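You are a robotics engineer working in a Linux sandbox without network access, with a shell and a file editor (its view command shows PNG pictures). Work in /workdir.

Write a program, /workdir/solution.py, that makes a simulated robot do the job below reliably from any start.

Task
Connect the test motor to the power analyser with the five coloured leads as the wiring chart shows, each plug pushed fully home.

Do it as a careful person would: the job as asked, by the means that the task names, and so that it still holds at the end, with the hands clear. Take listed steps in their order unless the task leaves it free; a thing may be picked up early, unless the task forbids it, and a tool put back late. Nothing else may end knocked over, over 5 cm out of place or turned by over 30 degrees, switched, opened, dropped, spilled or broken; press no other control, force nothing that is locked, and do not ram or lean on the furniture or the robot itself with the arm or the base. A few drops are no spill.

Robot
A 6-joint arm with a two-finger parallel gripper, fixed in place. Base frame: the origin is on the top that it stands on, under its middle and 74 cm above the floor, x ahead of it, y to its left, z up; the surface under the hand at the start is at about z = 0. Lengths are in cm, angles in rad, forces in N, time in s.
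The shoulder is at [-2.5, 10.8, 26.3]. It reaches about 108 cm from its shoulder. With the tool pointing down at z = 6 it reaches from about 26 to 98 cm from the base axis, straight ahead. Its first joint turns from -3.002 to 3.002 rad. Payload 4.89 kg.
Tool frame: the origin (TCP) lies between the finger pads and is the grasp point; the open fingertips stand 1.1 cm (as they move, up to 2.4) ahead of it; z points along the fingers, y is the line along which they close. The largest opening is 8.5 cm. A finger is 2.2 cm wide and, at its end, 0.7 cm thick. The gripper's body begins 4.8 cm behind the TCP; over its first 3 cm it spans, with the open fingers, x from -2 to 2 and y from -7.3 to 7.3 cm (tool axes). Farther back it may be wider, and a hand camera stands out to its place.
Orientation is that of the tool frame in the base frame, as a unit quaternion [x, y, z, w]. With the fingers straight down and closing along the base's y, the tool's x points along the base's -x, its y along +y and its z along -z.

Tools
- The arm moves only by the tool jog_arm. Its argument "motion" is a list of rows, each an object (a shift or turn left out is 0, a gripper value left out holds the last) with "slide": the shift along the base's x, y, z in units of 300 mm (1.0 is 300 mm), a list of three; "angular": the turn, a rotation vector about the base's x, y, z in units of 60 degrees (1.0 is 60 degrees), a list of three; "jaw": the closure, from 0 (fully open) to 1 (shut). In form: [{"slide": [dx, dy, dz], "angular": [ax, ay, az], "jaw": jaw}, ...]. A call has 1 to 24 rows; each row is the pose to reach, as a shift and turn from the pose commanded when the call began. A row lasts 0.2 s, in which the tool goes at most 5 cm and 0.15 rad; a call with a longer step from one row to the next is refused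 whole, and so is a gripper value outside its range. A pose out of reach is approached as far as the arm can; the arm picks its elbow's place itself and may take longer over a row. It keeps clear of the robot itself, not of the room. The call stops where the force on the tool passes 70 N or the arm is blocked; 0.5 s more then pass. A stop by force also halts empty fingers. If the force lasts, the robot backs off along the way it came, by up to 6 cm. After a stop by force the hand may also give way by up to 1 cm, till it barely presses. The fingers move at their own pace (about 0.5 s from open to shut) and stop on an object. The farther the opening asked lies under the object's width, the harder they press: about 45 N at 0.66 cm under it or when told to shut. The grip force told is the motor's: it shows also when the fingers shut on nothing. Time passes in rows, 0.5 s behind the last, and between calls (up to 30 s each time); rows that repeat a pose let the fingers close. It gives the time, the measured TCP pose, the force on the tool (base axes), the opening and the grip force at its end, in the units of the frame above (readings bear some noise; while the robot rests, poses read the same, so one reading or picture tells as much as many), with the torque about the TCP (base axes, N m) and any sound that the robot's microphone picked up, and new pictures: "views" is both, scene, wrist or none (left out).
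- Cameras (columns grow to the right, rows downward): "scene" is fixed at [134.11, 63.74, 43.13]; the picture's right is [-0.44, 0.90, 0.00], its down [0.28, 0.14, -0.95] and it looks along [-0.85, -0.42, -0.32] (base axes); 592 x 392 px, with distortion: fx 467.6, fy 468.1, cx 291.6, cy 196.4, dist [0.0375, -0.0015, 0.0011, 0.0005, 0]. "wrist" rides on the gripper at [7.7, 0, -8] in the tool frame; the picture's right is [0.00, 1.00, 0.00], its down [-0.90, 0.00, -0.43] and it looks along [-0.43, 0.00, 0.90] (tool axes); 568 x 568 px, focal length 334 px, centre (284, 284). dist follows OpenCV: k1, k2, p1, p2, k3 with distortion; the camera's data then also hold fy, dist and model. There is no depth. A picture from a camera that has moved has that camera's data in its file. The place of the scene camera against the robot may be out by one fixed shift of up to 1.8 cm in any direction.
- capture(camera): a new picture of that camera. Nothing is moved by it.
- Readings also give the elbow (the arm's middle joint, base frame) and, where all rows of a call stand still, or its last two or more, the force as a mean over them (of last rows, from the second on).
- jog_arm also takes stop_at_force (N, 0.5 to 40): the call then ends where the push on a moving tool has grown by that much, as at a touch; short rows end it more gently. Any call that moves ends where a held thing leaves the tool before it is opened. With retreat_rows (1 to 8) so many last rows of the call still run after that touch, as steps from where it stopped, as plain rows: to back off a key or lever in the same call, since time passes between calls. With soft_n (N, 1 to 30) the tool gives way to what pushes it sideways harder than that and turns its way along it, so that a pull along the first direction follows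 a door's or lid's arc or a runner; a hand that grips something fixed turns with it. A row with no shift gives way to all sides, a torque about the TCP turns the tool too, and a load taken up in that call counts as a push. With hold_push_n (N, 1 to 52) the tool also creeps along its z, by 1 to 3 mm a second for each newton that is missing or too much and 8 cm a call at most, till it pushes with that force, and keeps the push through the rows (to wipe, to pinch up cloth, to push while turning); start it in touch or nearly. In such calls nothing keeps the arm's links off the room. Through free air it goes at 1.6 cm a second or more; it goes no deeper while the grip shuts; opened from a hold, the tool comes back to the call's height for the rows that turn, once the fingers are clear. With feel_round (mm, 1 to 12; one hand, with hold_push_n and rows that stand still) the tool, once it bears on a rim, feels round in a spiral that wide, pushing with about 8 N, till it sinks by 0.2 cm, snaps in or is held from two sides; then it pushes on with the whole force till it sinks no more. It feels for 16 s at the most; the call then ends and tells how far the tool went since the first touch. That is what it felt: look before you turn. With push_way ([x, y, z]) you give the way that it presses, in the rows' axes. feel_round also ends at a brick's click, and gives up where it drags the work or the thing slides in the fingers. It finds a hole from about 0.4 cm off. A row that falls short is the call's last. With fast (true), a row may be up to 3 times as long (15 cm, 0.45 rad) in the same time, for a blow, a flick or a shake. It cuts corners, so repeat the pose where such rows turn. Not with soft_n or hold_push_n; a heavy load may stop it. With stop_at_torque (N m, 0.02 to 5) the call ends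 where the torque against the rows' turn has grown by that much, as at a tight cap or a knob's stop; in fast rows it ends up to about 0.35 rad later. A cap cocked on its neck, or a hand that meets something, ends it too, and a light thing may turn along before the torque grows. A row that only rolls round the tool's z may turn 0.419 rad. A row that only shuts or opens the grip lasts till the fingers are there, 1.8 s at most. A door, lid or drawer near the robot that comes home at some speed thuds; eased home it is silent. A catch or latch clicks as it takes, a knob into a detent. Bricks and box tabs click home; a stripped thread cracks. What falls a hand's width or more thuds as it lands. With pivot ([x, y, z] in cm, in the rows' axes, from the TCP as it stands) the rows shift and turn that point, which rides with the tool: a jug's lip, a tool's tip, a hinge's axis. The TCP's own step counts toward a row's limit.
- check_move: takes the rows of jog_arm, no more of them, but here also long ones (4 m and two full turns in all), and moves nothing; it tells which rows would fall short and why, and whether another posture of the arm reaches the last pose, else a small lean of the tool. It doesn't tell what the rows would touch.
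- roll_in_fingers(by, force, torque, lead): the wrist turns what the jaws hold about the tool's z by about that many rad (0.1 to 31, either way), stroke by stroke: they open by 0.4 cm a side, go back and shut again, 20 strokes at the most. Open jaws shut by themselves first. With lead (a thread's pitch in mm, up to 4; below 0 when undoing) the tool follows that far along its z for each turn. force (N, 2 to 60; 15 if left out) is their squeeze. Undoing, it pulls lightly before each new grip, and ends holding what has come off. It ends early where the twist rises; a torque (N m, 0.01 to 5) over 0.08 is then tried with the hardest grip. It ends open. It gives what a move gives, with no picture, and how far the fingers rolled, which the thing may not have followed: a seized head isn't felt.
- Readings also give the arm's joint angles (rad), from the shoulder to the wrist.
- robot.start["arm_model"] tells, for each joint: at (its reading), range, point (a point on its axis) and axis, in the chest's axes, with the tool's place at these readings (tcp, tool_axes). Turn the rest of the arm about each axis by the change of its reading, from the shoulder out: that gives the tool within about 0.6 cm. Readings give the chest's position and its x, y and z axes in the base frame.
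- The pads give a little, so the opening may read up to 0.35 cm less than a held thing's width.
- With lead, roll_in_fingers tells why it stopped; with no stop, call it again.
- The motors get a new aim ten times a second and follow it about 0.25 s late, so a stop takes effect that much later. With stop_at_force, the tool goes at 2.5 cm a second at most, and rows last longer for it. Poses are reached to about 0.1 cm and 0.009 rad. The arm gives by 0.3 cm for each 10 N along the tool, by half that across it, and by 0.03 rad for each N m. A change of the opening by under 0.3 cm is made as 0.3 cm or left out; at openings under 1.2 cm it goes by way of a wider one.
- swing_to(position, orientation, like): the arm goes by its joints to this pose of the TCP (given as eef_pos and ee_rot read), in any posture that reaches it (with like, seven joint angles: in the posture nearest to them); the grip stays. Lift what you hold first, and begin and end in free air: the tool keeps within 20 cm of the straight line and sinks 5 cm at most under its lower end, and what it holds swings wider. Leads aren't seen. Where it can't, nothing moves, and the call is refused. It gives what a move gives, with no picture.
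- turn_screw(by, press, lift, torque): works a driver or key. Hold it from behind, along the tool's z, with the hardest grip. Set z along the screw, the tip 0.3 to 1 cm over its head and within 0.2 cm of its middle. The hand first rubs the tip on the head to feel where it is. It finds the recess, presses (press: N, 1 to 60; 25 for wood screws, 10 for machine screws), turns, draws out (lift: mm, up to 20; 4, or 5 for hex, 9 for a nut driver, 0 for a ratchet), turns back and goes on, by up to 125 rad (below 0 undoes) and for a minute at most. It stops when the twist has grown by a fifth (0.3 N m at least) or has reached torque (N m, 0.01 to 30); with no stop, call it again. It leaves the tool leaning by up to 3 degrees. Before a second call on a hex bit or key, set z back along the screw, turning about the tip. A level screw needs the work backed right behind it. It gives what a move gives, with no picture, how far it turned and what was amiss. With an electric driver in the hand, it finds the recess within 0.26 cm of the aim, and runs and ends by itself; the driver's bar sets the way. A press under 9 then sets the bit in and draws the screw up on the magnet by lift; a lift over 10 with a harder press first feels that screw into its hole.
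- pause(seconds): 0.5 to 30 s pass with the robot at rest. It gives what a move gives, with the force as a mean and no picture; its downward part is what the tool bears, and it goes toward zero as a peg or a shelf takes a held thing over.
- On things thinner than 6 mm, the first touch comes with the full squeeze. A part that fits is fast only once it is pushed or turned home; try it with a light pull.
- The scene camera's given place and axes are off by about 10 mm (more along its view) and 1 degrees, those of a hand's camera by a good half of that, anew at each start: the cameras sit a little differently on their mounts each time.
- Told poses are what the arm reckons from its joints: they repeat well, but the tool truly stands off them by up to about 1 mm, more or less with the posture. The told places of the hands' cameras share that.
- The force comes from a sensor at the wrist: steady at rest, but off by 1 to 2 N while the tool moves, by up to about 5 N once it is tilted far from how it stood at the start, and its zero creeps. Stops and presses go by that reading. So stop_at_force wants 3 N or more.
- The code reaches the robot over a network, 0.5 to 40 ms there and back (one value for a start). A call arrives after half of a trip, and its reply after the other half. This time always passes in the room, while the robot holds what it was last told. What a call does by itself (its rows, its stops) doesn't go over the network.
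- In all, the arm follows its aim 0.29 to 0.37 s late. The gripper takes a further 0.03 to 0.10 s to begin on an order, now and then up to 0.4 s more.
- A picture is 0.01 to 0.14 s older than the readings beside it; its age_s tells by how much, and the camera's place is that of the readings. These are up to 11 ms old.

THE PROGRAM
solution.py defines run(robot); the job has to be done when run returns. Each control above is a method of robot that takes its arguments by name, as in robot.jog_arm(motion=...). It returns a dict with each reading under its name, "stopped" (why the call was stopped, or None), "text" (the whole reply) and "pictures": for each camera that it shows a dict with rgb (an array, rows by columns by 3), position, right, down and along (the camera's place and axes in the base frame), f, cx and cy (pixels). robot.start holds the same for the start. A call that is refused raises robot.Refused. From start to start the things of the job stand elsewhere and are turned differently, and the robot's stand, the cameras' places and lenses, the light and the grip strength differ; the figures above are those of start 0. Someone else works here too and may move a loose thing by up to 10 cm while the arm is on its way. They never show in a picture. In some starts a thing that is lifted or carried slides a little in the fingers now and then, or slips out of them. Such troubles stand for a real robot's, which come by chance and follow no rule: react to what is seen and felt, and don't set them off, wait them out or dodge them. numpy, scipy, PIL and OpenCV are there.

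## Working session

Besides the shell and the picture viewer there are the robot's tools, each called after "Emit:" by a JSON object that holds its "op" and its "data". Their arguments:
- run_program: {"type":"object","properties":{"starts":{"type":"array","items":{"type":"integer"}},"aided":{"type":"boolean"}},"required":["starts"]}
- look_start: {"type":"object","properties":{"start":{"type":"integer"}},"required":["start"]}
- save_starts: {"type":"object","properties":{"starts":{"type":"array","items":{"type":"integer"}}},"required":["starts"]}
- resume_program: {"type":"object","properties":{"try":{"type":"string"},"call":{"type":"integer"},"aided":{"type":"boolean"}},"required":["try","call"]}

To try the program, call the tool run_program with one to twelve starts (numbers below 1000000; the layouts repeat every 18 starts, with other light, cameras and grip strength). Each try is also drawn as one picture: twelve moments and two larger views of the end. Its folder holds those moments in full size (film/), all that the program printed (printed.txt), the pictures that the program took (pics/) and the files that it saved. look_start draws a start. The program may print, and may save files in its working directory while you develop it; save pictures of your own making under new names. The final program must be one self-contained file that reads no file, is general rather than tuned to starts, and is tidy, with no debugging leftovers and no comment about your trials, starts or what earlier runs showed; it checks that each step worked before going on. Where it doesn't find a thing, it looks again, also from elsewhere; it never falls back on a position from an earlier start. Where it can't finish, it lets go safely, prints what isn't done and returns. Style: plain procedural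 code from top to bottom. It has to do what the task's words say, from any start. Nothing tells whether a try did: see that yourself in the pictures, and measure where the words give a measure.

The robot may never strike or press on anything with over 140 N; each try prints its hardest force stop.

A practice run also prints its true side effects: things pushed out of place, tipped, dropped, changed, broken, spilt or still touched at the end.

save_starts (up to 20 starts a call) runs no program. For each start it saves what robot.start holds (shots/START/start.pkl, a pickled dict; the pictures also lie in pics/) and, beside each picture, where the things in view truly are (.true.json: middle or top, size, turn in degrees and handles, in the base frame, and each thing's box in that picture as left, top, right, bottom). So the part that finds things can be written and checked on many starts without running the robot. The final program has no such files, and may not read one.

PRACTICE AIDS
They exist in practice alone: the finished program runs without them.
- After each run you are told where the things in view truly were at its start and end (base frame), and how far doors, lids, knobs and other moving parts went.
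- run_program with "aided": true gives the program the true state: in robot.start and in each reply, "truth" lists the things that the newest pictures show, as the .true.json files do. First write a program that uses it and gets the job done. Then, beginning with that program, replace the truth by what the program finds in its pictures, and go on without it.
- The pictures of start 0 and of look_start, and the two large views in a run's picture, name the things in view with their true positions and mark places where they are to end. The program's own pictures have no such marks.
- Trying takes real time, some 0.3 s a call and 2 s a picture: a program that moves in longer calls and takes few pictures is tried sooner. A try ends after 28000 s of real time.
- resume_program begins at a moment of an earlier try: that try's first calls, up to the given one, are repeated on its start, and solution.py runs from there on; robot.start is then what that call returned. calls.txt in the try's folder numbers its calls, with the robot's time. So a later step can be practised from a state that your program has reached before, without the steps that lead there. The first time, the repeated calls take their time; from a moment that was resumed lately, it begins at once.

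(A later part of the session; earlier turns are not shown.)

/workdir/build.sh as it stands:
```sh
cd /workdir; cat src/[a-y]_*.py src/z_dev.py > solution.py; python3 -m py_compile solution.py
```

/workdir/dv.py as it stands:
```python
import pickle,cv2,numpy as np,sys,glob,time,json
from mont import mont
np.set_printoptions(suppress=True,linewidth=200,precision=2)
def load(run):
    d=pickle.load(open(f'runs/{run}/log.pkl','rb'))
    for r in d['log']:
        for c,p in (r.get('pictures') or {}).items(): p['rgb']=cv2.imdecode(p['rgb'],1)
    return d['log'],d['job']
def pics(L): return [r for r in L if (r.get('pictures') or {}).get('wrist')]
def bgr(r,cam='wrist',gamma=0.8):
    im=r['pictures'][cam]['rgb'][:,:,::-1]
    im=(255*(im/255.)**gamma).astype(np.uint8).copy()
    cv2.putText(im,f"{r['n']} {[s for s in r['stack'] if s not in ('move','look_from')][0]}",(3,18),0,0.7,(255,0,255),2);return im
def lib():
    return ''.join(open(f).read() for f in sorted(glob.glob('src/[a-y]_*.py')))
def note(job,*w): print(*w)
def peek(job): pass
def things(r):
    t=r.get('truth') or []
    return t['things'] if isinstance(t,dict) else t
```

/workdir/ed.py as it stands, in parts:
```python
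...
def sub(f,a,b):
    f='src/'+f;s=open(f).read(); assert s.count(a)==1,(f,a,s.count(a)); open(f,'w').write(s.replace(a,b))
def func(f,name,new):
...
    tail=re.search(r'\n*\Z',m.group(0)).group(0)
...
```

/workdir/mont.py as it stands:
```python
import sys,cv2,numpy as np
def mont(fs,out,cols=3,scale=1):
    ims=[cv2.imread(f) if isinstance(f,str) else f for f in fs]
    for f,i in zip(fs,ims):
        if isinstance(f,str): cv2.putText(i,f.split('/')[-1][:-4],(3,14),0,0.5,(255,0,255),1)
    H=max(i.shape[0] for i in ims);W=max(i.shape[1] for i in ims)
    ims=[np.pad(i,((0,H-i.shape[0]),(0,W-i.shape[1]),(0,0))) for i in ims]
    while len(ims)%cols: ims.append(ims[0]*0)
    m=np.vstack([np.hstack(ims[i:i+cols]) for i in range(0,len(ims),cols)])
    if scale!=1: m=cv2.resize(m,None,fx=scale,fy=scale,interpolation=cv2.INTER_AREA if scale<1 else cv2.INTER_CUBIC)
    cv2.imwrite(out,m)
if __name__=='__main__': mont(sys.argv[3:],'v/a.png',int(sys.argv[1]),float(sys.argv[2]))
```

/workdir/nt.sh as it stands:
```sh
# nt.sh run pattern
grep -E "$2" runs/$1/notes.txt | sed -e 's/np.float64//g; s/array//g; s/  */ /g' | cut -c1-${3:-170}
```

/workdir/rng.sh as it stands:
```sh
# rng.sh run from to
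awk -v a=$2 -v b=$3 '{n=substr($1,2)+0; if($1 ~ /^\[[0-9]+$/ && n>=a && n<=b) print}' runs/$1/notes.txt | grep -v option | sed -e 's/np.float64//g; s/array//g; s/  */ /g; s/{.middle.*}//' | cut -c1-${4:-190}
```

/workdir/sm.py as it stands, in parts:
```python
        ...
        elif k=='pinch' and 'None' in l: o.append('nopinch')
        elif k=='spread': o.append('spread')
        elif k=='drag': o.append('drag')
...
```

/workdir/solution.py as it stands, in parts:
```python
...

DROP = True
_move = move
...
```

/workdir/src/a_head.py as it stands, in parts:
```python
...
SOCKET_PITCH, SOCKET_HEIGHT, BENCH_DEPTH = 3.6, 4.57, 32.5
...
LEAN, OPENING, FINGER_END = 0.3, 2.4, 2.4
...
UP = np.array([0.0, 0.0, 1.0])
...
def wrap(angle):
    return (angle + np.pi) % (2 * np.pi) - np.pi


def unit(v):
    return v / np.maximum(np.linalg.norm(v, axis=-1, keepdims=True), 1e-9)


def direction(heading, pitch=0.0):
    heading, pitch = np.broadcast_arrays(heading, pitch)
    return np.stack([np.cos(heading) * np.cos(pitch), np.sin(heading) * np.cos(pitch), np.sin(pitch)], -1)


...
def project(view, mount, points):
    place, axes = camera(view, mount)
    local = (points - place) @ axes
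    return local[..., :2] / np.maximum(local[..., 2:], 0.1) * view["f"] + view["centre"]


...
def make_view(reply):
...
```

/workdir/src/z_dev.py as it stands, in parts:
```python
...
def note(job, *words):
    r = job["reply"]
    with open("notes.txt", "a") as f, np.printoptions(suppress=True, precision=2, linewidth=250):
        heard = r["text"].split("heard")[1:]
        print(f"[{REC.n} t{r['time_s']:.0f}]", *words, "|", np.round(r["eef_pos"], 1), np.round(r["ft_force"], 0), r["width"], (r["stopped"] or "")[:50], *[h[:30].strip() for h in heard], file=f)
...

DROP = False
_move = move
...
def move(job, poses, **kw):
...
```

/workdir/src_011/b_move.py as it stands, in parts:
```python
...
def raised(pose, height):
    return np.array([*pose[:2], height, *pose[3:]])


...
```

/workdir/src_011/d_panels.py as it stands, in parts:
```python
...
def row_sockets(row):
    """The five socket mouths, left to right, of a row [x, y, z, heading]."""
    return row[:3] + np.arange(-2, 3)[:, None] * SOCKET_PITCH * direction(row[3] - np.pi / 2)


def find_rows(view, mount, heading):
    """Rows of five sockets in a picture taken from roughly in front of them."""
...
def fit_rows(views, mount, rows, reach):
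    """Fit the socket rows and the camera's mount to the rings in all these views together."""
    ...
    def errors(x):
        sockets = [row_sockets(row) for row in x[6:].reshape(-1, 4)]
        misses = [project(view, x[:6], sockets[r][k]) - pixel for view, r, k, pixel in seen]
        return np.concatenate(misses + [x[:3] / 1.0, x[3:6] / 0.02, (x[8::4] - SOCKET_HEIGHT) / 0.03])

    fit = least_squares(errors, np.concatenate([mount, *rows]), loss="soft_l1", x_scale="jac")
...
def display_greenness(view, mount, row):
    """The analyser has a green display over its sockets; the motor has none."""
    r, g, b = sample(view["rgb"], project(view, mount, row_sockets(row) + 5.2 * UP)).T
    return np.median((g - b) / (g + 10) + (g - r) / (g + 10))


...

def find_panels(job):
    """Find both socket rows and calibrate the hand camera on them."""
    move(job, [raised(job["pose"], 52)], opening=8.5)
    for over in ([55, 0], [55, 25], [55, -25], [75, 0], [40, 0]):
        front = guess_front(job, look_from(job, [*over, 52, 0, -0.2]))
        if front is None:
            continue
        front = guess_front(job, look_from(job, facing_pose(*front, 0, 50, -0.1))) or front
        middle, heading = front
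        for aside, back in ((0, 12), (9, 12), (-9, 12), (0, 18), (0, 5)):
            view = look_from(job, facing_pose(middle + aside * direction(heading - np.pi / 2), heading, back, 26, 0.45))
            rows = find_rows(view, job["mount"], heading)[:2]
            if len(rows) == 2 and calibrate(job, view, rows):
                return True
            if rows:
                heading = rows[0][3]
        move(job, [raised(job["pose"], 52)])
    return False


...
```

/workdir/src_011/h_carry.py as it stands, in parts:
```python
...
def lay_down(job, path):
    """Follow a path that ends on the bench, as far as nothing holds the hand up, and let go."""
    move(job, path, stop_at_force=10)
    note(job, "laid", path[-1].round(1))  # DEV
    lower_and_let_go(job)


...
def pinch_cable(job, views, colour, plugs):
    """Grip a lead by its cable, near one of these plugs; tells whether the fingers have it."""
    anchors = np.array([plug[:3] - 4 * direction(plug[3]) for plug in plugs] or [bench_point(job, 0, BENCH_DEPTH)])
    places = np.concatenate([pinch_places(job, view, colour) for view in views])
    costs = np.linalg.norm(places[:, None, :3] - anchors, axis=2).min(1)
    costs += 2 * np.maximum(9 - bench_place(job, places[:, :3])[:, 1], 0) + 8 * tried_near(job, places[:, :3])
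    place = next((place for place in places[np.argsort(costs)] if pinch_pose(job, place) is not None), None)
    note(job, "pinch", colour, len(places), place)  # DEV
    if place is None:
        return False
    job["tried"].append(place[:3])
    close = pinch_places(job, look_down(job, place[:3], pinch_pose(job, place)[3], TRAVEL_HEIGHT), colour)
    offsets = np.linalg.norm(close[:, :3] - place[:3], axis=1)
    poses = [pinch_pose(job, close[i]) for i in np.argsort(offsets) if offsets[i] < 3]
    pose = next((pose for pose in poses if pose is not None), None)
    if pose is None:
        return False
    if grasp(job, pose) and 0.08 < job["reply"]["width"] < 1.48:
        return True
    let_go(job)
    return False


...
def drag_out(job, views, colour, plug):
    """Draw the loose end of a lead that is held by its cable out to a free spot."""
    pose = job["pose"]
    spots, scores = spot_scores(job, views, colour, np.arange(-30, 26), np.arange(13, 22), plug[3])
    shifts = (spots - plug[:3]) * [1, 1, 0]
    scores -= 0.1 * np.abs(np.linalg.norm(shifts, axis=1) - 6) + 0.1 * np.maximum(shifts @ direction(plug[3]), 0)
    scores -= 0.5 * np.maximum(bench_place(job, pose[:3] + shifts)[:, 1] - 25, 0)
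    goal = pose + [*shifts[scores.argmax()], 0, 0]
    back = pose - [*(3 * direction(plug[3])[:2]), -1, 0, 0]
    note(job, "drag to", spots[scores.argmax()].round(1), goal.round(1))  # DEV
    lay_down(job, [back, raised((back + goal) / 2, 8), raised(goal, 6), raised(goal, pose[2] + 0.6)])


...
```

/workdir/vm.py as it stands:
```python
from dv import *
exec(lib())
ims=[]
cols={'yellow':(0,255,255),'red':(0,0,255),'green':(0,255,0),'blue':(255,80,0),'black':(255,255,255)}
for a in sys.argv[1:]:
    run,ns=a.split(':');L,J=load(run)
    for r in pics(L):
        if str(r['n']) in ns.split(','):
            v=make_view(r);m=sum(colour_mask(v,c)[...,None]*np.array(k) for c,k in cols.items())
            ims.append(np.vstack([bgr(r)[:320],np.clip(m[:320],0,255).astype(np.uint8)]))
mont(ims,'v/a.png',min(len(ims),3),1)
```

View /workdir/v/a.png

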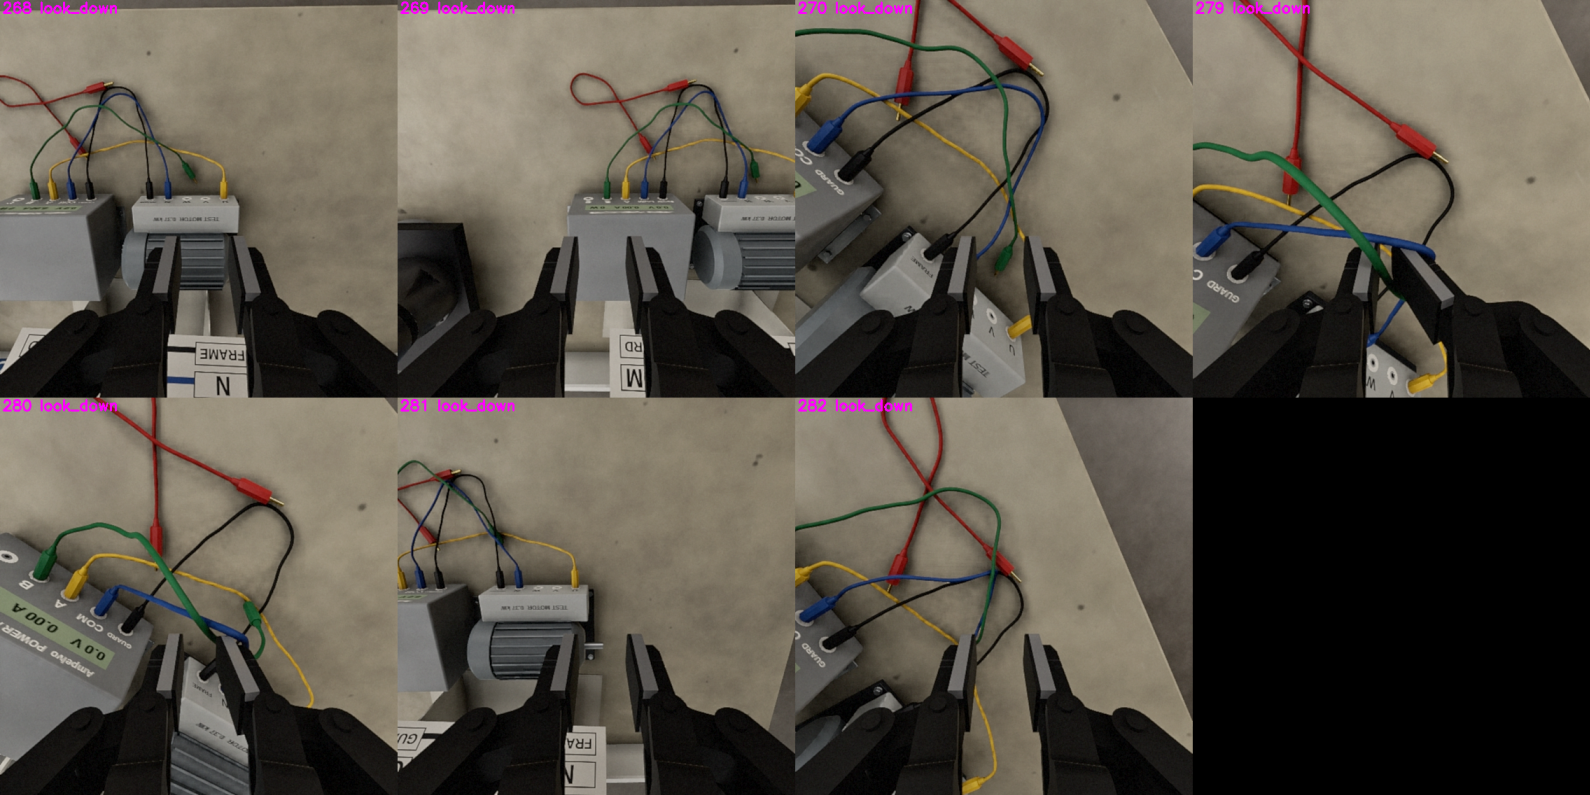

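```bash
cd /workdir && sh rng.sh 012_start53 473 512 | grep -v seat; sh nt.sh 012_start53 'option blue' | tail -12; python3 vm.py 012_start53:474,475,476,484,486,487,493,499,500
```

```text
[475 t1342] ROUND blue [63.24 23.55 0.65 5.7 0. ] 9 | [30.6 23.4 40. ] [ 0. -0. 0.] 2.4 
[476 t1346] close blue [63.24 23.55 0.65 5.7 0. ] [[63.33 23.49 0.65 5.73 0. ]] (np.float32(2.0), ([62.45, 24.04, 3.04, 5.73, 0.3 ])) | [68.7 19.8 19. ] [-0. 0. -0.] 2.4 
[479 t1352] down [-0.02 -0.03 0.39 -6.28 -0. ] | [62.4 24. 3.4] [-0. 0. 0.] 2.4 stopped in row 4: the force on the tool changed by
[483 t1360] ROUND blue [56.28 22.33 0.65 6.07 0. ] 9 | [36.6 19.5 40. ] [ 0. -0. -0.] 2.4 
[484 t1364] close blue [56.28 22.33 0.65 6.07 0. ] [] None | [62.8 21. 19. ] [-0. 0. -1.] 2.4 
[487 t1372] ROUND blue None 9 | [27. 31.3 40.1] [-1. 1. -1.] 2.4 
[487 t1372] pinch blue 1 None | [27. 31.3 40.1] [-1. 1. -1.] 2.4 
[492 t1386] ROUND blue [59.6 22.89 0.65 5.71 0. ] 9 | [76.5 23.4 39.9] [ 0. 0. -0.] 2.4 
[493 t1390] close blue [59.6 22.89 0.65 5.71 0. ] [[58.25 22.71 0.65 5.89 0. ]] (np.float32(2.0), ([57.29, 23.11, 3.04, 5.89, 0.3 ])) | [65.2 19.3 19.1] [ 0. -0. -0.] 2.4 
[496 t1396] down [ 0.04 0.02 0.54 -6.28 0.01] | [57.3 23.1 3.6] [-1. 0. 2.] 2.4 stopped in row 5: the force on the tool changed by
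[500 t1404] ROUND blue None 9 | [36.6 19.4 40. ] [ 0. -0. 0.] 2.4 
[500 t1404] pinch blue 1 None | [36.6 19.4 40. ] [ 0. -0. 0.] 2.4 
[503 t1412] ROUND blue None 9 | [78.5 17.4 40. ] [-0. -0. -0.] 2.4 
[503 t1412] pinch blue 1 None | [78.5 17.4 40. ] [-0. -0. -0.] 2.4 
[506 t1419] ROUND blue None 9 | [30.6 23.4 40.1] [ 0. -0. -0.] 2.4 
[506 t1419] pinch blue 1 None | [30.6 23.4 40.1] [ 0. -0. -0.] 2.4 
[510 t1430] ROUND blue None 9 | [70.7 19.4 39.9] [ 0. -0. 0.] 2.4 
[510 t1430] pinch blue 1 None | [70.7 19.4 39.9] [ 0. -0. 0.] 2.4 
[541 t1509] option blue [64.7 23.6 0.6 5.3 0. ] 2.0 | [78.5 17.4 40. ] [ 0. -1. -0.] 2.4 
[544 t1516] option blue [64.7 23.6 0.6 5.4 0. ] 2.0 | [30.5 23.5 40. ] [ 1. -0. -0.] 2.4 
[548 t1528] option blue [64.6 23.5 0.6 5.3 0. ] 2.0 | [70.6 19.3 40. ] [ 1. -0. -0.] 2.4 
[551 t1535] option blue [64.7 23.6 0.6 5.3 0. ] 2.0 | [27. 31.4 40. ] [-0. 0. -1.] 2.4 
[554 t1542] option blue [64.7 23.6 0.6 5.4 0. ] 2.0 | [76.5 23.4 39.9] [ 1. -0. -0.] 2.4 
[556 t1547] option blue [64.6 23.6 0.6 5.3 0. ] 2.0 | [36.5 19.5 40. ] [ 1. -0. -0.] 2.4 
[561 t1561] option blue [64.6 23.5 0.6 5.3 0. ] 2.0 | [78.5 17.4 40. ] [ 1. -0. -0.] 2.4 
[564 t1568] option blue [64.7 23.5 0.6 5.4 0. ] 2.0 | [30.5 23.5 40. ] [ 1. -1. -0.] 2.4 
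[566 t1573] option blue [64.6 23.6 0.6 5.3 0. ] 2.0 | [70.6 19.4 40. ] [ 0. -0. -0.] 2.4 
[569 t1580] option blue [64.6 23.5 0.7 5.4 0. ] 2.0 | [27. 31.3 40. ] [ 0. 0. -1.] 2.4 
[574 t1594] option blue [64.7 23.6 0.6 5.3 0. ] 2.0 | [76.5 23.4 40. ] [ 1. -0. -0.] 2.4 
[576 t1599] option blue [64.7 23.5 0.6 5.3 0. ] 2.0 | [36.6 19.5 40. ] [ 1. -0. -0.] 2.4 
```

View /workdir/v/a.png

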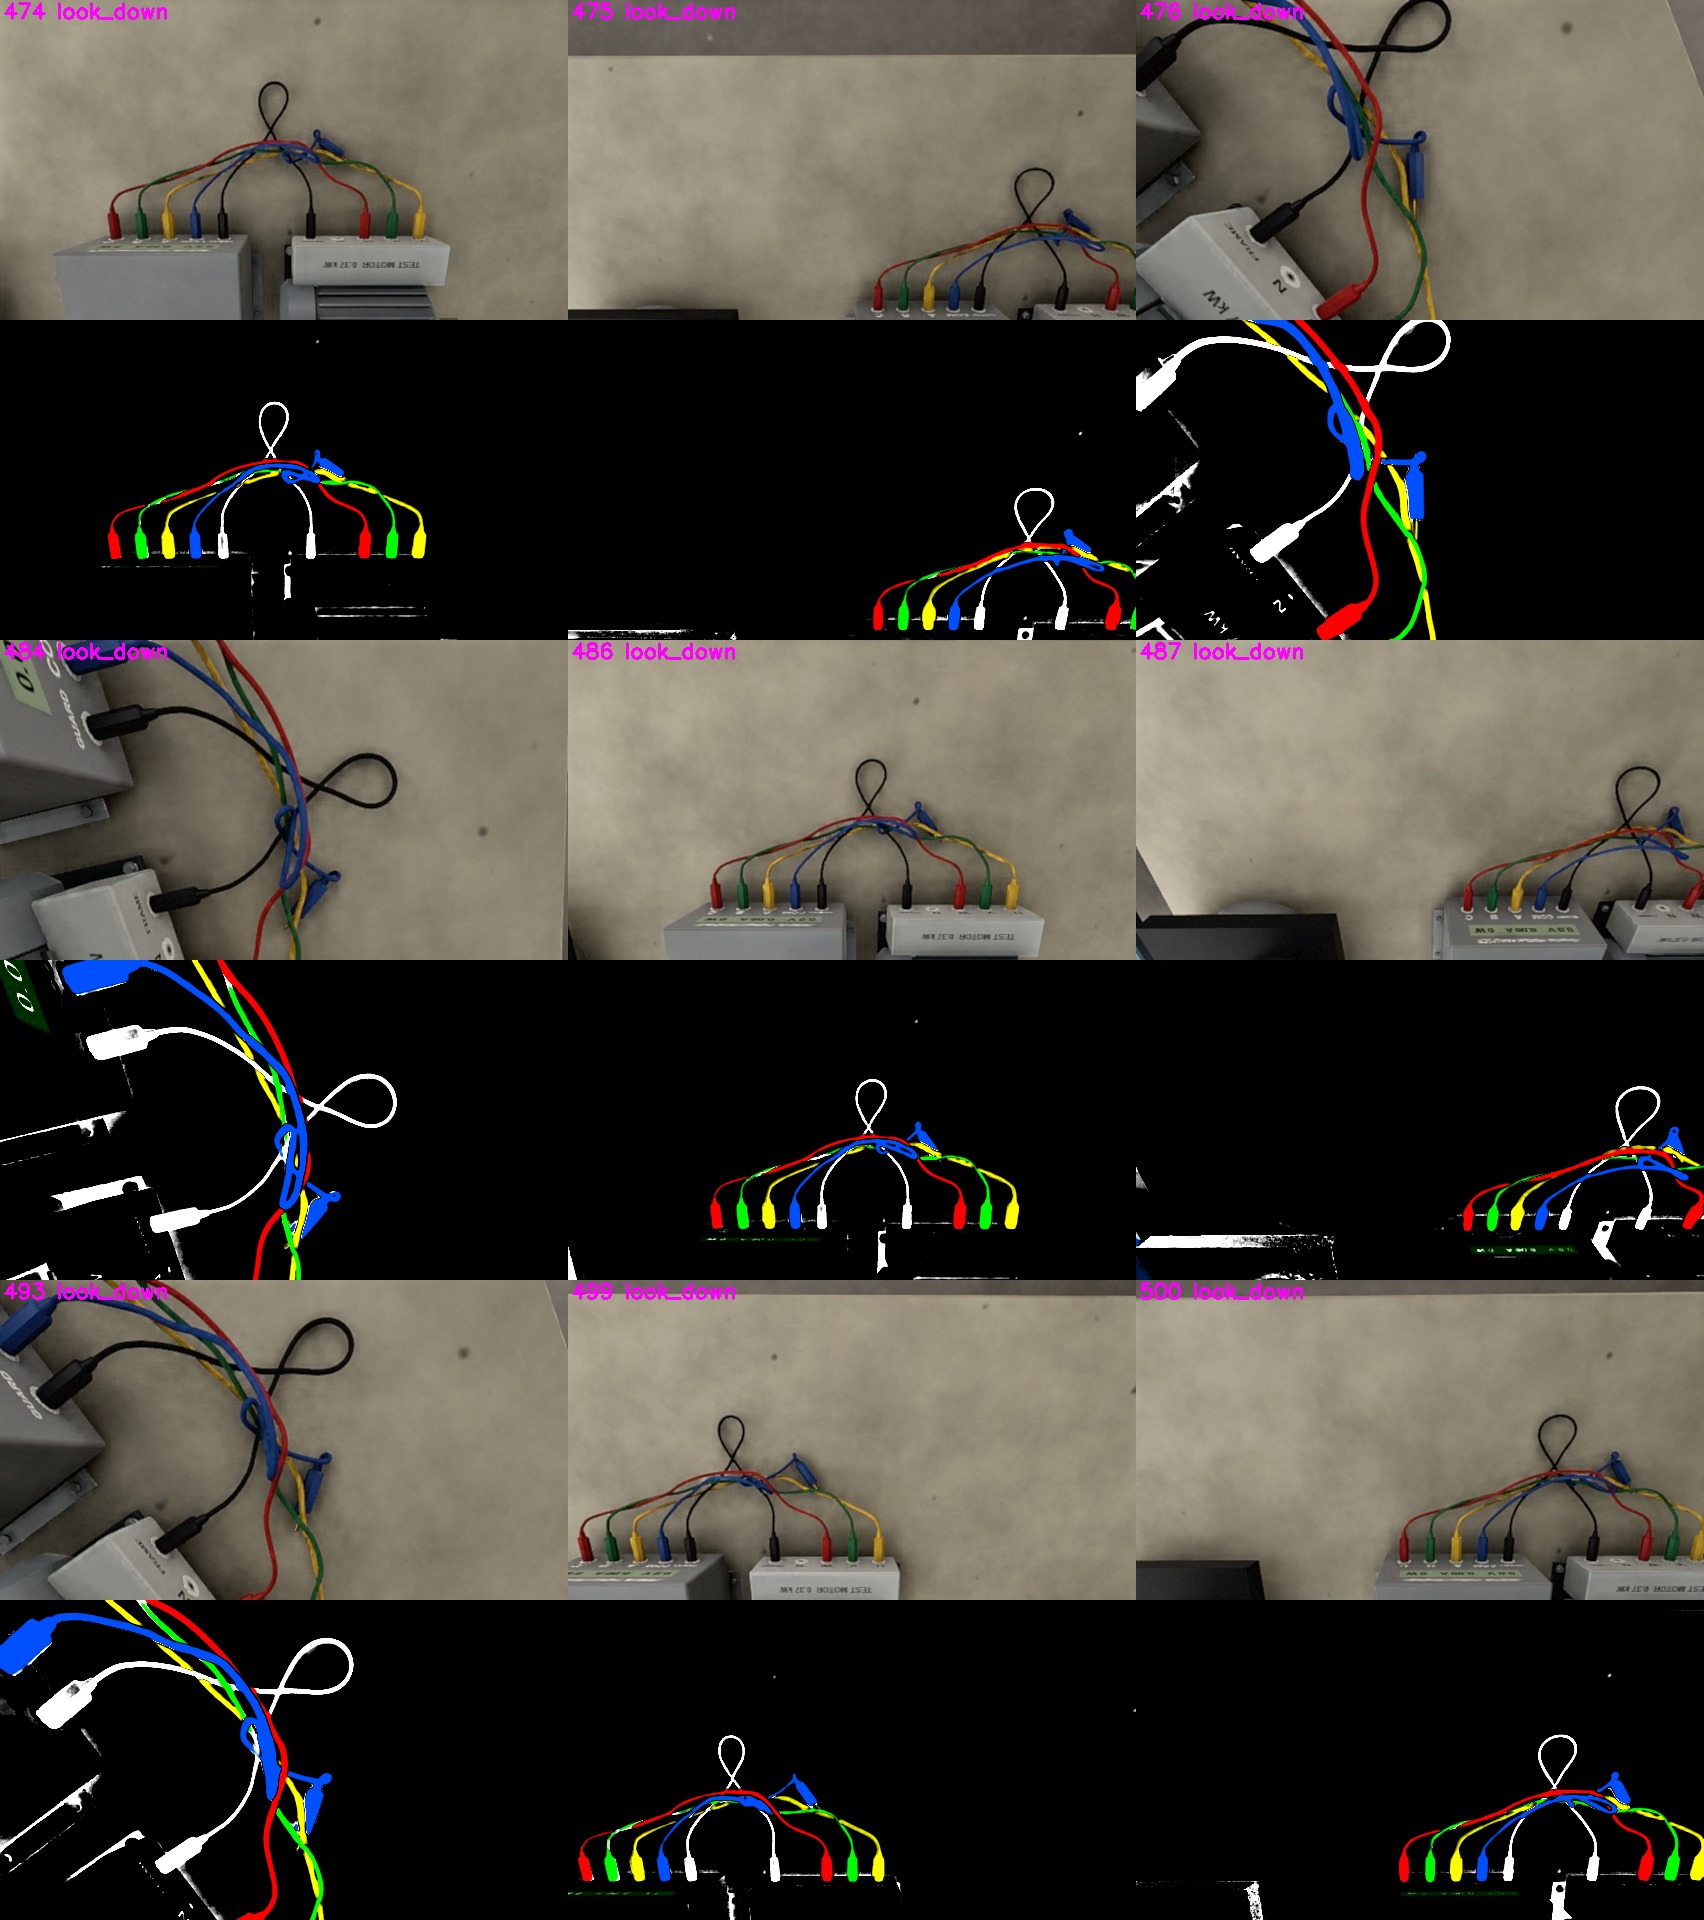

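```bash
cd /workdir && sh rng.sh 012_start47 356 420 130 | grep -E 'seat (U|W|V)|push|shut|down'; for s in 36 42 47 49 51; do echo; echo $s; grep -E ' seat ' runs/012_start$s/notes.txt | tail -10 | awk '{printf "%s:%s ",$4,$6}'; done; echo; grep -E ' push ' runs/012_start47/notes.txt | awk '{print $1,$4,$5,$(NF-4),$(NF-3),$(NF-2),$(NF-1),$NF}' | head -50
```

```text
[361 t942] down [ 0. 0.01 0.07 -6.29 0. ] | [64.8 23.6 2.8] [0. 2. 2.] 2.39 
[362 t944] shut True | [64.8 23.6 2.8] [-0. 2. 2.] 1.29 
[368 t958] push 1.52 True | [66.2 14.7 6.8] [-2. 20. 3.] 1.29 : snap
[369 t958] push 1.52 True | [66.2 14.7 6.8] [-1. 26. 3.] 1.29 
[373 t964] seat U 0.7 0.16 | [62.7 10.4 19.1] [-0. 1. 1.] 2.39 
[373 t964] seat V 0.78 0.12 | [62.7 10.4 19.1] [-0. 1. 1.] 2.39 
[373 t964] seat W 0.66 0.16 | [62.7 10.4 19.1] [-0. 1. 1.] 2.39 
[377 t974] down [ 0.06 -0.01 0.01 -6.28 -0. ] | [69.9 17. 6.1] [0. 2. 3.] 2.39 
[378 t975] shut True | [69.8 17. 6.1] [-3. 1. 3.] 0.72 
[379 t977] push 1.54 False | [69.8 17. 6.1] [-2. 14. 2.] 0.72 
[380 t978] push 1.51 False | [69.8 17. 6.1] [-3. 21. 2.] 0.72 
[381 t979] push 1.52 False | [69.8 17. 6.1] [-3. 30. 2.] 0.72 
[382 t980] push 1.62 False | [69.8 16.9 6.2] [-4. 38. 2.] 0.76 
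[383 t981] push 1.63 False | [69.8 16.9 6.2] [-3. 45. 2.] 0.76 
[384 t982] push 1.65 False | [69.7 16.8 6.1] [-2. 52. 2.] 0.76 
[385 t983] push 1.67 False | [69.7 16.8 6.2] [-2. 60. 2.] 0.76 
[389 t989] seat U 0.74 0.1 | [62.6 10.4 19. ] [-1. 2. 0.] 2.39 
[389 t989] seat V 0.82 0.1 | [62.6 10.4 19. ] [-1. 2. 0.] 2.39 
[389 t989] seat W 0.72 0.14 | [62.6 10.4 19. ] [-1. 2. 0.] 2.39 

36
U:0.02 V:0.02 W:0.02 N:0.04 FRAME:-0.02 A:0.02 B:0.04 C:0.02 COM:0.02 GUARD:0.0 
42
U:0.0 V:-0.02 W:0.0 N:0.0 FRAME:-0.02 A:0.04 B:0.04 C:0.02 COM:0.04 GUARD:0.04 
47
U:0.1 V:0.1 W:0.14 N:0.1 FRAME:0.04 A:0.02 B:0.02 C:0.0 COM:0.02 GUARD:-0.02 
49
U:0.0 V:-0.02 W:0.0 N:0.0 FRAME:-0.04 A:-0.06 B:-0.02 C:-0.06 COM:-0.06 GUARD:-0.1 
51
U:0.04 V:0.02 W:0.04 N:0.02 FRAME:0.0 A:0.02 B:0.06 C:0.02 COM:0.02 GUARD:0.02 
[55 1.67 True 18. -1.] 1.29 : snap
[56 1.68 True 6.7] [-1. 27. -1.] 1.29
[87 1.59 True 13. 1.] 1.29 : snap
[88 1.59 True [ 1. 22. 2.] 1.29
[125 1.64 True 15. 3.] 1.29 : snap
[126 1.65 True 6.8] [-2. 25. 3.] 1.29
[156 1.55 True 18. 1.] 1.29 : snap
[157 1.56 True [ 0. 27. 1.] 1.29
[191 1.7 True 17. 1.] 1.29 : snap
[192 1.69 True 6.7] [-2. 28. 1.] 1.29
[222 1.57 True 18. 2.] 1.29 : snap
[223 1.56 True 6.8] [-2. 27. 2.] 1.29
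[256 1.64 True 17. 4.] 1.29 : snap
[257 1.65 True 6.7] [-0. 28. 2.] 1.29
[287 1.61 True 16. 4.] 1.29 : snap
[288 1.61 True 6.8] [-2. 24. 4.] 1.29
[337 1.72 True 16. -2.] 1.29 : snap
[338 1.83 True [ 0. 22. -3.] 1.29
[368 1.52 True 20. 3.] 1.29 : snap
[369 1.52 True 6.8] [-1. 26. 3.] 1.29
[379 1.54 False 6.1] [-2. 14. 2.] 0.72
[380 1.51 False 6.1] [-3. 21. 2.] 0.72
[381 1.52 False 6.1] [-3. 30. 2.] 0.72
[382 1.62 False 6.2] [-4. 38. 2.] 0.76
[383 1.63 False 6.2] [-3. 45. 2.] 0.76
[384 1.65 False 6.1] [-2. 52. 2.] 0.76
[385 1.67 False 6.2] [-2. 60. 2.] 0.76
```

```bash
cd /workdir && cat ed.py && python3 - <<'E'
from ed import *
sub('d_panels','''        return np.concatenate(misses + [x[:3] / 1.0, x[3:6] / 0.02, (x[8::4] - SOCKET_HEIGHT) / 0.03])
''','''        drift = (x[6:].reshape(-1, 4) - rows) / [5, 5, 5, 0.3]
        return np.concatenate([*misses, *drift, x[:3] / 1.0, x[3:6] / 0.02, (x[8::4] - SOCKET_HEIGHT) / 0.03])
''')
func('f_grip','let_go','''def give_way(job):
    """Slacken a cable that pulls the hand sideways."""
    for _ in range(5):
        pull = np.array(job["reply"]["ft_force"]) * [1, 1, 0]
        if np.linalg.norm(pull) < 7:
            return
        note(job, "giveway")  # DEV
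        move(job, [job["pose"] + [*(1.5 * unit(pull)), 0, 0]], settle=1, stop_at_force=20)


def let_go(job):
    """Open the fingers and take them up and a little back, without pulling at a cable that has caught on them."""
    move(job, [job["pose"]], opening=OPENING, settle=1)
    for _ in range(8):
        give_way(job)
        above = job["pose"] + [*(5 * UP - direction(job["pose"][3])), 0, 0]
        if move(job, [above, raised(above, max(above[2], 14))], stop_at_force=8):
            return
''')
sub('h_carry','''    back = pose - [*(3 * direction(plug[3])[:2]), -1, 0, 0]
''','''    lifted = raised(pose, pose[2] + 2)
    back = lifted - [*(3 * direction(plug[3])), 0, 0]
''')
sub('h_carry','lay_down(job, [back, raised((back','lay_down(job, [lifted, back, raised((back')
sub('h_carry','''    if place is None:
        return False
    job["tried"].append(place[:3])
''','''    if place is None:
        job["tried"].clear()
        return False
    job["tried"].append(place[:3])
''')
E
grep -n "def give_way" -A22 src/f_grip.py; grep -n "drift" src/d_panels.py
```

```text
import re
def sub(f,a,b):
    f='src/'+f;s=open(f).read(); assert s.count(a)==1,(f,a,s.count(a)); open(f,'w').write(s.replace(a,b))
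def func(f,name,new):
    f='src/'+f;s=open(f).read(); m=re.search(r'^def '+name+r'\(.*?(?=^def |^# ---|\Z)',s,re.S|re.M); assert m,name
    tail=re.search(r'\n*\Z',m.group(0)).group(0)
    open(f,'w').write(s[:m.start()]+new.strip('\n')+(tail if new.strip() else '')+s[m.end():])Traceback (most recent call last):
  File "<stdin>", line 2, in <module>
  File "/workdir/ed.py", line 3, in sub
    f='src/'+f;s=open(f).read(); assert s.count(a)==1,(f,a,s.count(a)); open(f,'w').write(s.replace(a,b))
                 ~~~~^^^
FileNotFoundError: [Errno 2] No such file or directory: 'src/d_panels'
```

```bash
cd /workdir && python3 - <<'E'
from ed import *
sub('d_panels.py','''        return np.concatenate(misses + [x[:3] / 1.0, x[3:6] / 0.02, (x[8::4] - SOCKET_HEIGHT) / 0.03])
''','''        drift = (x[6:].reshape(-1, 4) - rows) / [5, 5, 5, 0.3]
        return np.concatenate([*misses, *drift, x[:3] / 1.0, x[3:6] / 0.02, (x[8::4] - SOCKET_HEIGHT) / 0.03])
''')
func('f_grip.py','let_go','''def give_way(job):
    """Slacken a cable that pulls the hand sideways."""
    for _ in range(5):
        pull = np.array(job["reply"]["ft_force"]) * [1, 1, 0]
        if np.linalg.norm(pull) < 7:
            return
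        note(job, "giveway")  # DEV
        move(job, [job["pose"] + [*(1.5 * unit(pull)), 0, 0]], settle=1, stop_at_force=20)


def let_go(job):
    """Open the fingers and take them up and a little back, without pulling at a cable that has caught on them."""
    move(job, [job["pose"]], opening=OPENING, settle=1)
    for _ in range(8):
        give_way(job)
        above = job["pose"] + [*(5 * UP - direction(job["pose"][3])), 0, 0]
        if move(job, [above, raised(above, max(above[2], 14))], stop_at_force=8):
            return
''')
sub('h_carry.py','''    back = pose - [*(3 * direction(plug[3])[:2]), -1, 0, 0]
''','''    lifted = raised(pose, pose[2] + 2)
    back = lifted - [*(3 * direction(plug[3])), 0, 0]
''')
sub('h_carry.py','lay_down(job, [back, raised((back','lay_down(job, [lifted, back, raised((back')
sub('h_carry.py','''    if place is None:
        return False
    job["tried"].append(place[:3])
''','''    if place is None:
        job["tried"].clear()
        return False
    job["tried"].append(place[:3])
''')
E
grep -n "drift" src/d_panels.py
cat > t13.py <<'E'
# replay find_rows + first fit on all find_panels pictures of all runs
from dv import *
import os
exec(lib())
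from multiprocessing import Pool
def one(d):
    try: L,J=load(d)
    except Exception as e: return []
    out=[]
    if 'rows' not in J: return []
    for r in pics(L)[:12]:
        if 'find_panels' in r['stack'][:3] and 'eef_pos' in r and abs(r['eef_pos'][2]-26)<1:
            v=make_view(r);h=np.arctan2(*(v['tool']@[-1,0,0])[1::-1])
            rows=find_rows(v,np.zeros(6),h)
            n=len(rows);rows=rows[:2]
            if len(rows)<2: out.append((d,r['n'],n));continue
            rows.sort(key=lambda row: display_greenness(v,np.zeros(6),row))
            g=[round(float(display_greenness(v,np.zeros(6),row)),2) for row in rows]
            m,rr,c,e=fit_rows([v],np.zeros(6),rows,0.6)
            out.append((d,r['n'],n,c,g,np.round([np.linalg.norm(a[:3]-b[:3]) for a,b in zip(rr,J['rows'])],1).tolist(),np.round([wrap(a[3]-b[3]) for a,b in zip(rr,J['rows'])],2).tolist()))
    return out
ds=sorted(d for d in os.listdir('runs') if d[:3]>='008')
with Pool(4) as p:
    for o in p.map(one,ds):
        for x in o: print(*x)
E
nproc; python3 t13.py
```

```text
66:        drift = (x[6:].reshape(-1, 4) - rows) / [5, 5, 5, 0.3]
67:        return np.concatenate([*misses, *drift, x[:3] / 1.0, x[3:6] / 0.02, (x[8::4] - SOCKET_HEIGHT) / 0.03])
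2
008_start0 4 2 10 [-0.02, 0.28] [1.0, 0.9] [-0.0, -0.0]
008_start15 4 2 10 [-0.01, 0.25] [0.5, 0.4] [0.0, 0.0]
008_start17 4 2 10 [0.04, 0.32] [0.5, 0.5] [0.0, 0.0]
008_start5 4 2 10 [-0.0, 0.27] [1.2, 1.2] [0.0, 0.0]
008_start7 4 2 10 [0.02, 0.3] [0.8, 0.9] [0.0, 0.0]
008_start9 4 2 10 [0.07, 0.26] [0.9, 0.9] [0.0, 0.0]
009_start12 4 1
009_start12 5 2 10 [0.07, 0.3] [0.3, 0.4] [-0.01, -0.01]
009_start3 4 2 10 [0.07, 0.33] [0.5, 0.5] [0.01, 0.0]
009_start7 4 1
009_start7 5 2 10 [0.04, 0.33] [0.8, 0.9] [0.0, 0.0]
009_start9 4 2 10 [0.07, 0.27] [0.9, 0.9] [0.0, 0.0]
010_start11 4 2 9 [0.07, 0.34] [0.7, 0.6] [-0.0, 0.0]
010_start12 4 1
010_start12 5 2 10 [0.07, 0.32] [0.3, 0.4] [-0.01, -0.01]
010_start6 4 2 10 [0.03, 0.28] [0.3, 0.3] [-0.01, -0.01]
010_start7 4 1
010_start7 5 2 10 [0.03, 0.31] [0.8, 0.9] [0.0, 0.0]
011_start19 4 2 10 [0.05, 0.31] [0.6, 0.6] [0.0, 0.0]
011_start20 4 2 8 [0.06, 0.29] [0.4, 0.3] [0.0, 0.0]
011_start22 4 2 10 [0.01, 0.24] [0.6, 0.6] [0.0, 0.0]
011_start23 4 2 10 [0.09, 0.36] [1.0, 1.0] [-0.0, -0.0]
011_start25 4 1
011_start25 5 2 10 [0.04, 0.32] [0.6, 0.7] [-0.0, -0.0]
011_start26 4 2 10 [-0.0, 0.25] [0.6, 0.5] [0.01, 0.01]
011_start27 4 1
011_start27 5 2 10 [0.06, 0.35] [0.4, 0.3] [0.01, 0.0]
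011_start28 4 2 9 [0.04, 0.32] [0.9, 0.9] [0.02, 0.02]
011_start29 4 1
011_start29 5 2 10 [0.07, 0.32] [1.4, 1.0] [0.01, 0.01]
011_start31 4 2 10 [0.06, 0.32] [0.5, 0.5] [-0.0, -0.0]
011_start32 4 2 8 [0.08, 0.36] [1.1, 1.2] [-0.01, -0.01]
011_start34 4 2 10 [0.04, 0.32] [1.2, 1.2] [-0.0, -0.0]
```

```bash
cd /workdir && sed -i "s/in r\['stack'\]\[:3\]/in r['stack'] and 'calibrate' not in r['stack']/; s/d\[:3\]>='008'/d[:3]>='012'/" t13.py && python3 t13.py && python3 - <<'E'
from dv import *
import os
exec(lib())
for d in sorted(os.listdir('runs')):
    if d[:3]!='011': continue
    L,J=load(d)
    r=pics(L)[2];v=make_view(r)
    print(d,np.round(r['eef_pos'],0),[project(v,J['mount'],row_sockets(row))[[0,4]].round(0).tolist() for row in J['rows']])
E
```

```text
012_start36 4 2 8 [0.03, 0.3] [0.8, 0.6] [0.01, 0.01]
012_start42 4 2 10 [0.04, 0.33] [0.7, 0.7] [0.0, 0.0]
012_start47 4 1
012_start47 5 2 4 [0.05, 0.3] [2.1, 0.5] [-0.01, -0.01]
012_start49 4 2 10 [0.07, 0.28] [0.9, 0.8] [0.01, 0.01]
012_start51 4 2 10 [0.0, 0.27] [0.7, 0.8] [-0.0, -0.0]
012_start53 4 2 10 [0.05, 0.31] [0.3, 0.3] [0.0, 0.0]
011_start19 [58. 35. 26.] [[[427.0, 270.0], [301.0, 273.0]], [[202.0, 276.0], [80.0, 279.0]]]
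011_start20 [59. 41. 26.] [[[481.0, 279.0], [360.0, 289.0]], [[268.0, 296.0], [160.0, 304.0]]]
011_start22 [60. 40. 26.] [[[443.0, 292.0], [328.0, 293.0]], [[238.0, 295.0], [127.0, 296.0]]]
011_start23 [56. 32. 26.] [[[465.0, 285.0], [349.0, 282.0]], [[254.0, 280.0], [133.0, 277.0]]]
011_start25 [53. 38. 26.] [[[508.0, 235.0], [366.0, 269.0]], [[271.0, 291.0], [172.0, 314.0]]]
011_start26 [49. 31. 26.] [[[460.0, 295.0], [347.0, 282.0]], [[246.0, 272.0], [110.0, 257.0]]]
011_start27 [ 52. -40.  26.] [[[331.0, 298.0], [218.0, 285.0]], [[118.0, 274.0], [-21.0, 258.0]]]
011_start28 [62. 45. 26.] [[[406.0, 301.0], [296.0, 293.0]], [[202.0, 286.0], [79.0, 278.0]]]
011_start29 [49. 36. 26.] [[[414.0, 310.0], [306.0, 300.0]], [[213.0, 291.0], [88.0, 279.0]]]
011_start31 [61. 29. 26.] [[[492.0, 241.0], [350.0, 259.0]], [[247.0, 273.0], [131.0, 288.0]]]
011_start32 [53. 46. 26.] [[[439.0, 305.0], [327.0, 302.0]], [[233.0, 299.0], [113.0, 295.0]]]
011_start34 [53. 32. 26.] [[[496.0, 255.0], [363.0, 264.0]], [[262.0, 271.0], [142.0, 279.0]]]
```

```bash
cd /workdir && python3 - <<'E'
from ed import *
sub('d_panels.py','heading, back, 26, 0.45))','heading, back, 26, 0.55))')
sub('z_dev.py','DROP = False','DROP = True')
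E
sh build.sh; sed -i 's/^DROP = True/DROP = False/' src/z_dev.py; grep -n '^DROP\|^SPOIL' solution.py src/z_dev.py
python3 - <<'E'
s=open('/workdir/sm.py').read()
if 'giveway' not in s:
    s=s.replace("        elif k=='spread'","        elif k=='giveway': o.append('GIVE')\n        elif k=='spread'")
    open('/workdir/sm.py','w').write(s)
E
```

```text
solution.py:1178:SPOIL, DRAG, WEAK = False, False, False
solution.py:1202:DROP = True
src/z_dev.py:39:SPOIL, DRAG, WEAK = False, False, False
src/z_dev.py:63:DROP = False
```

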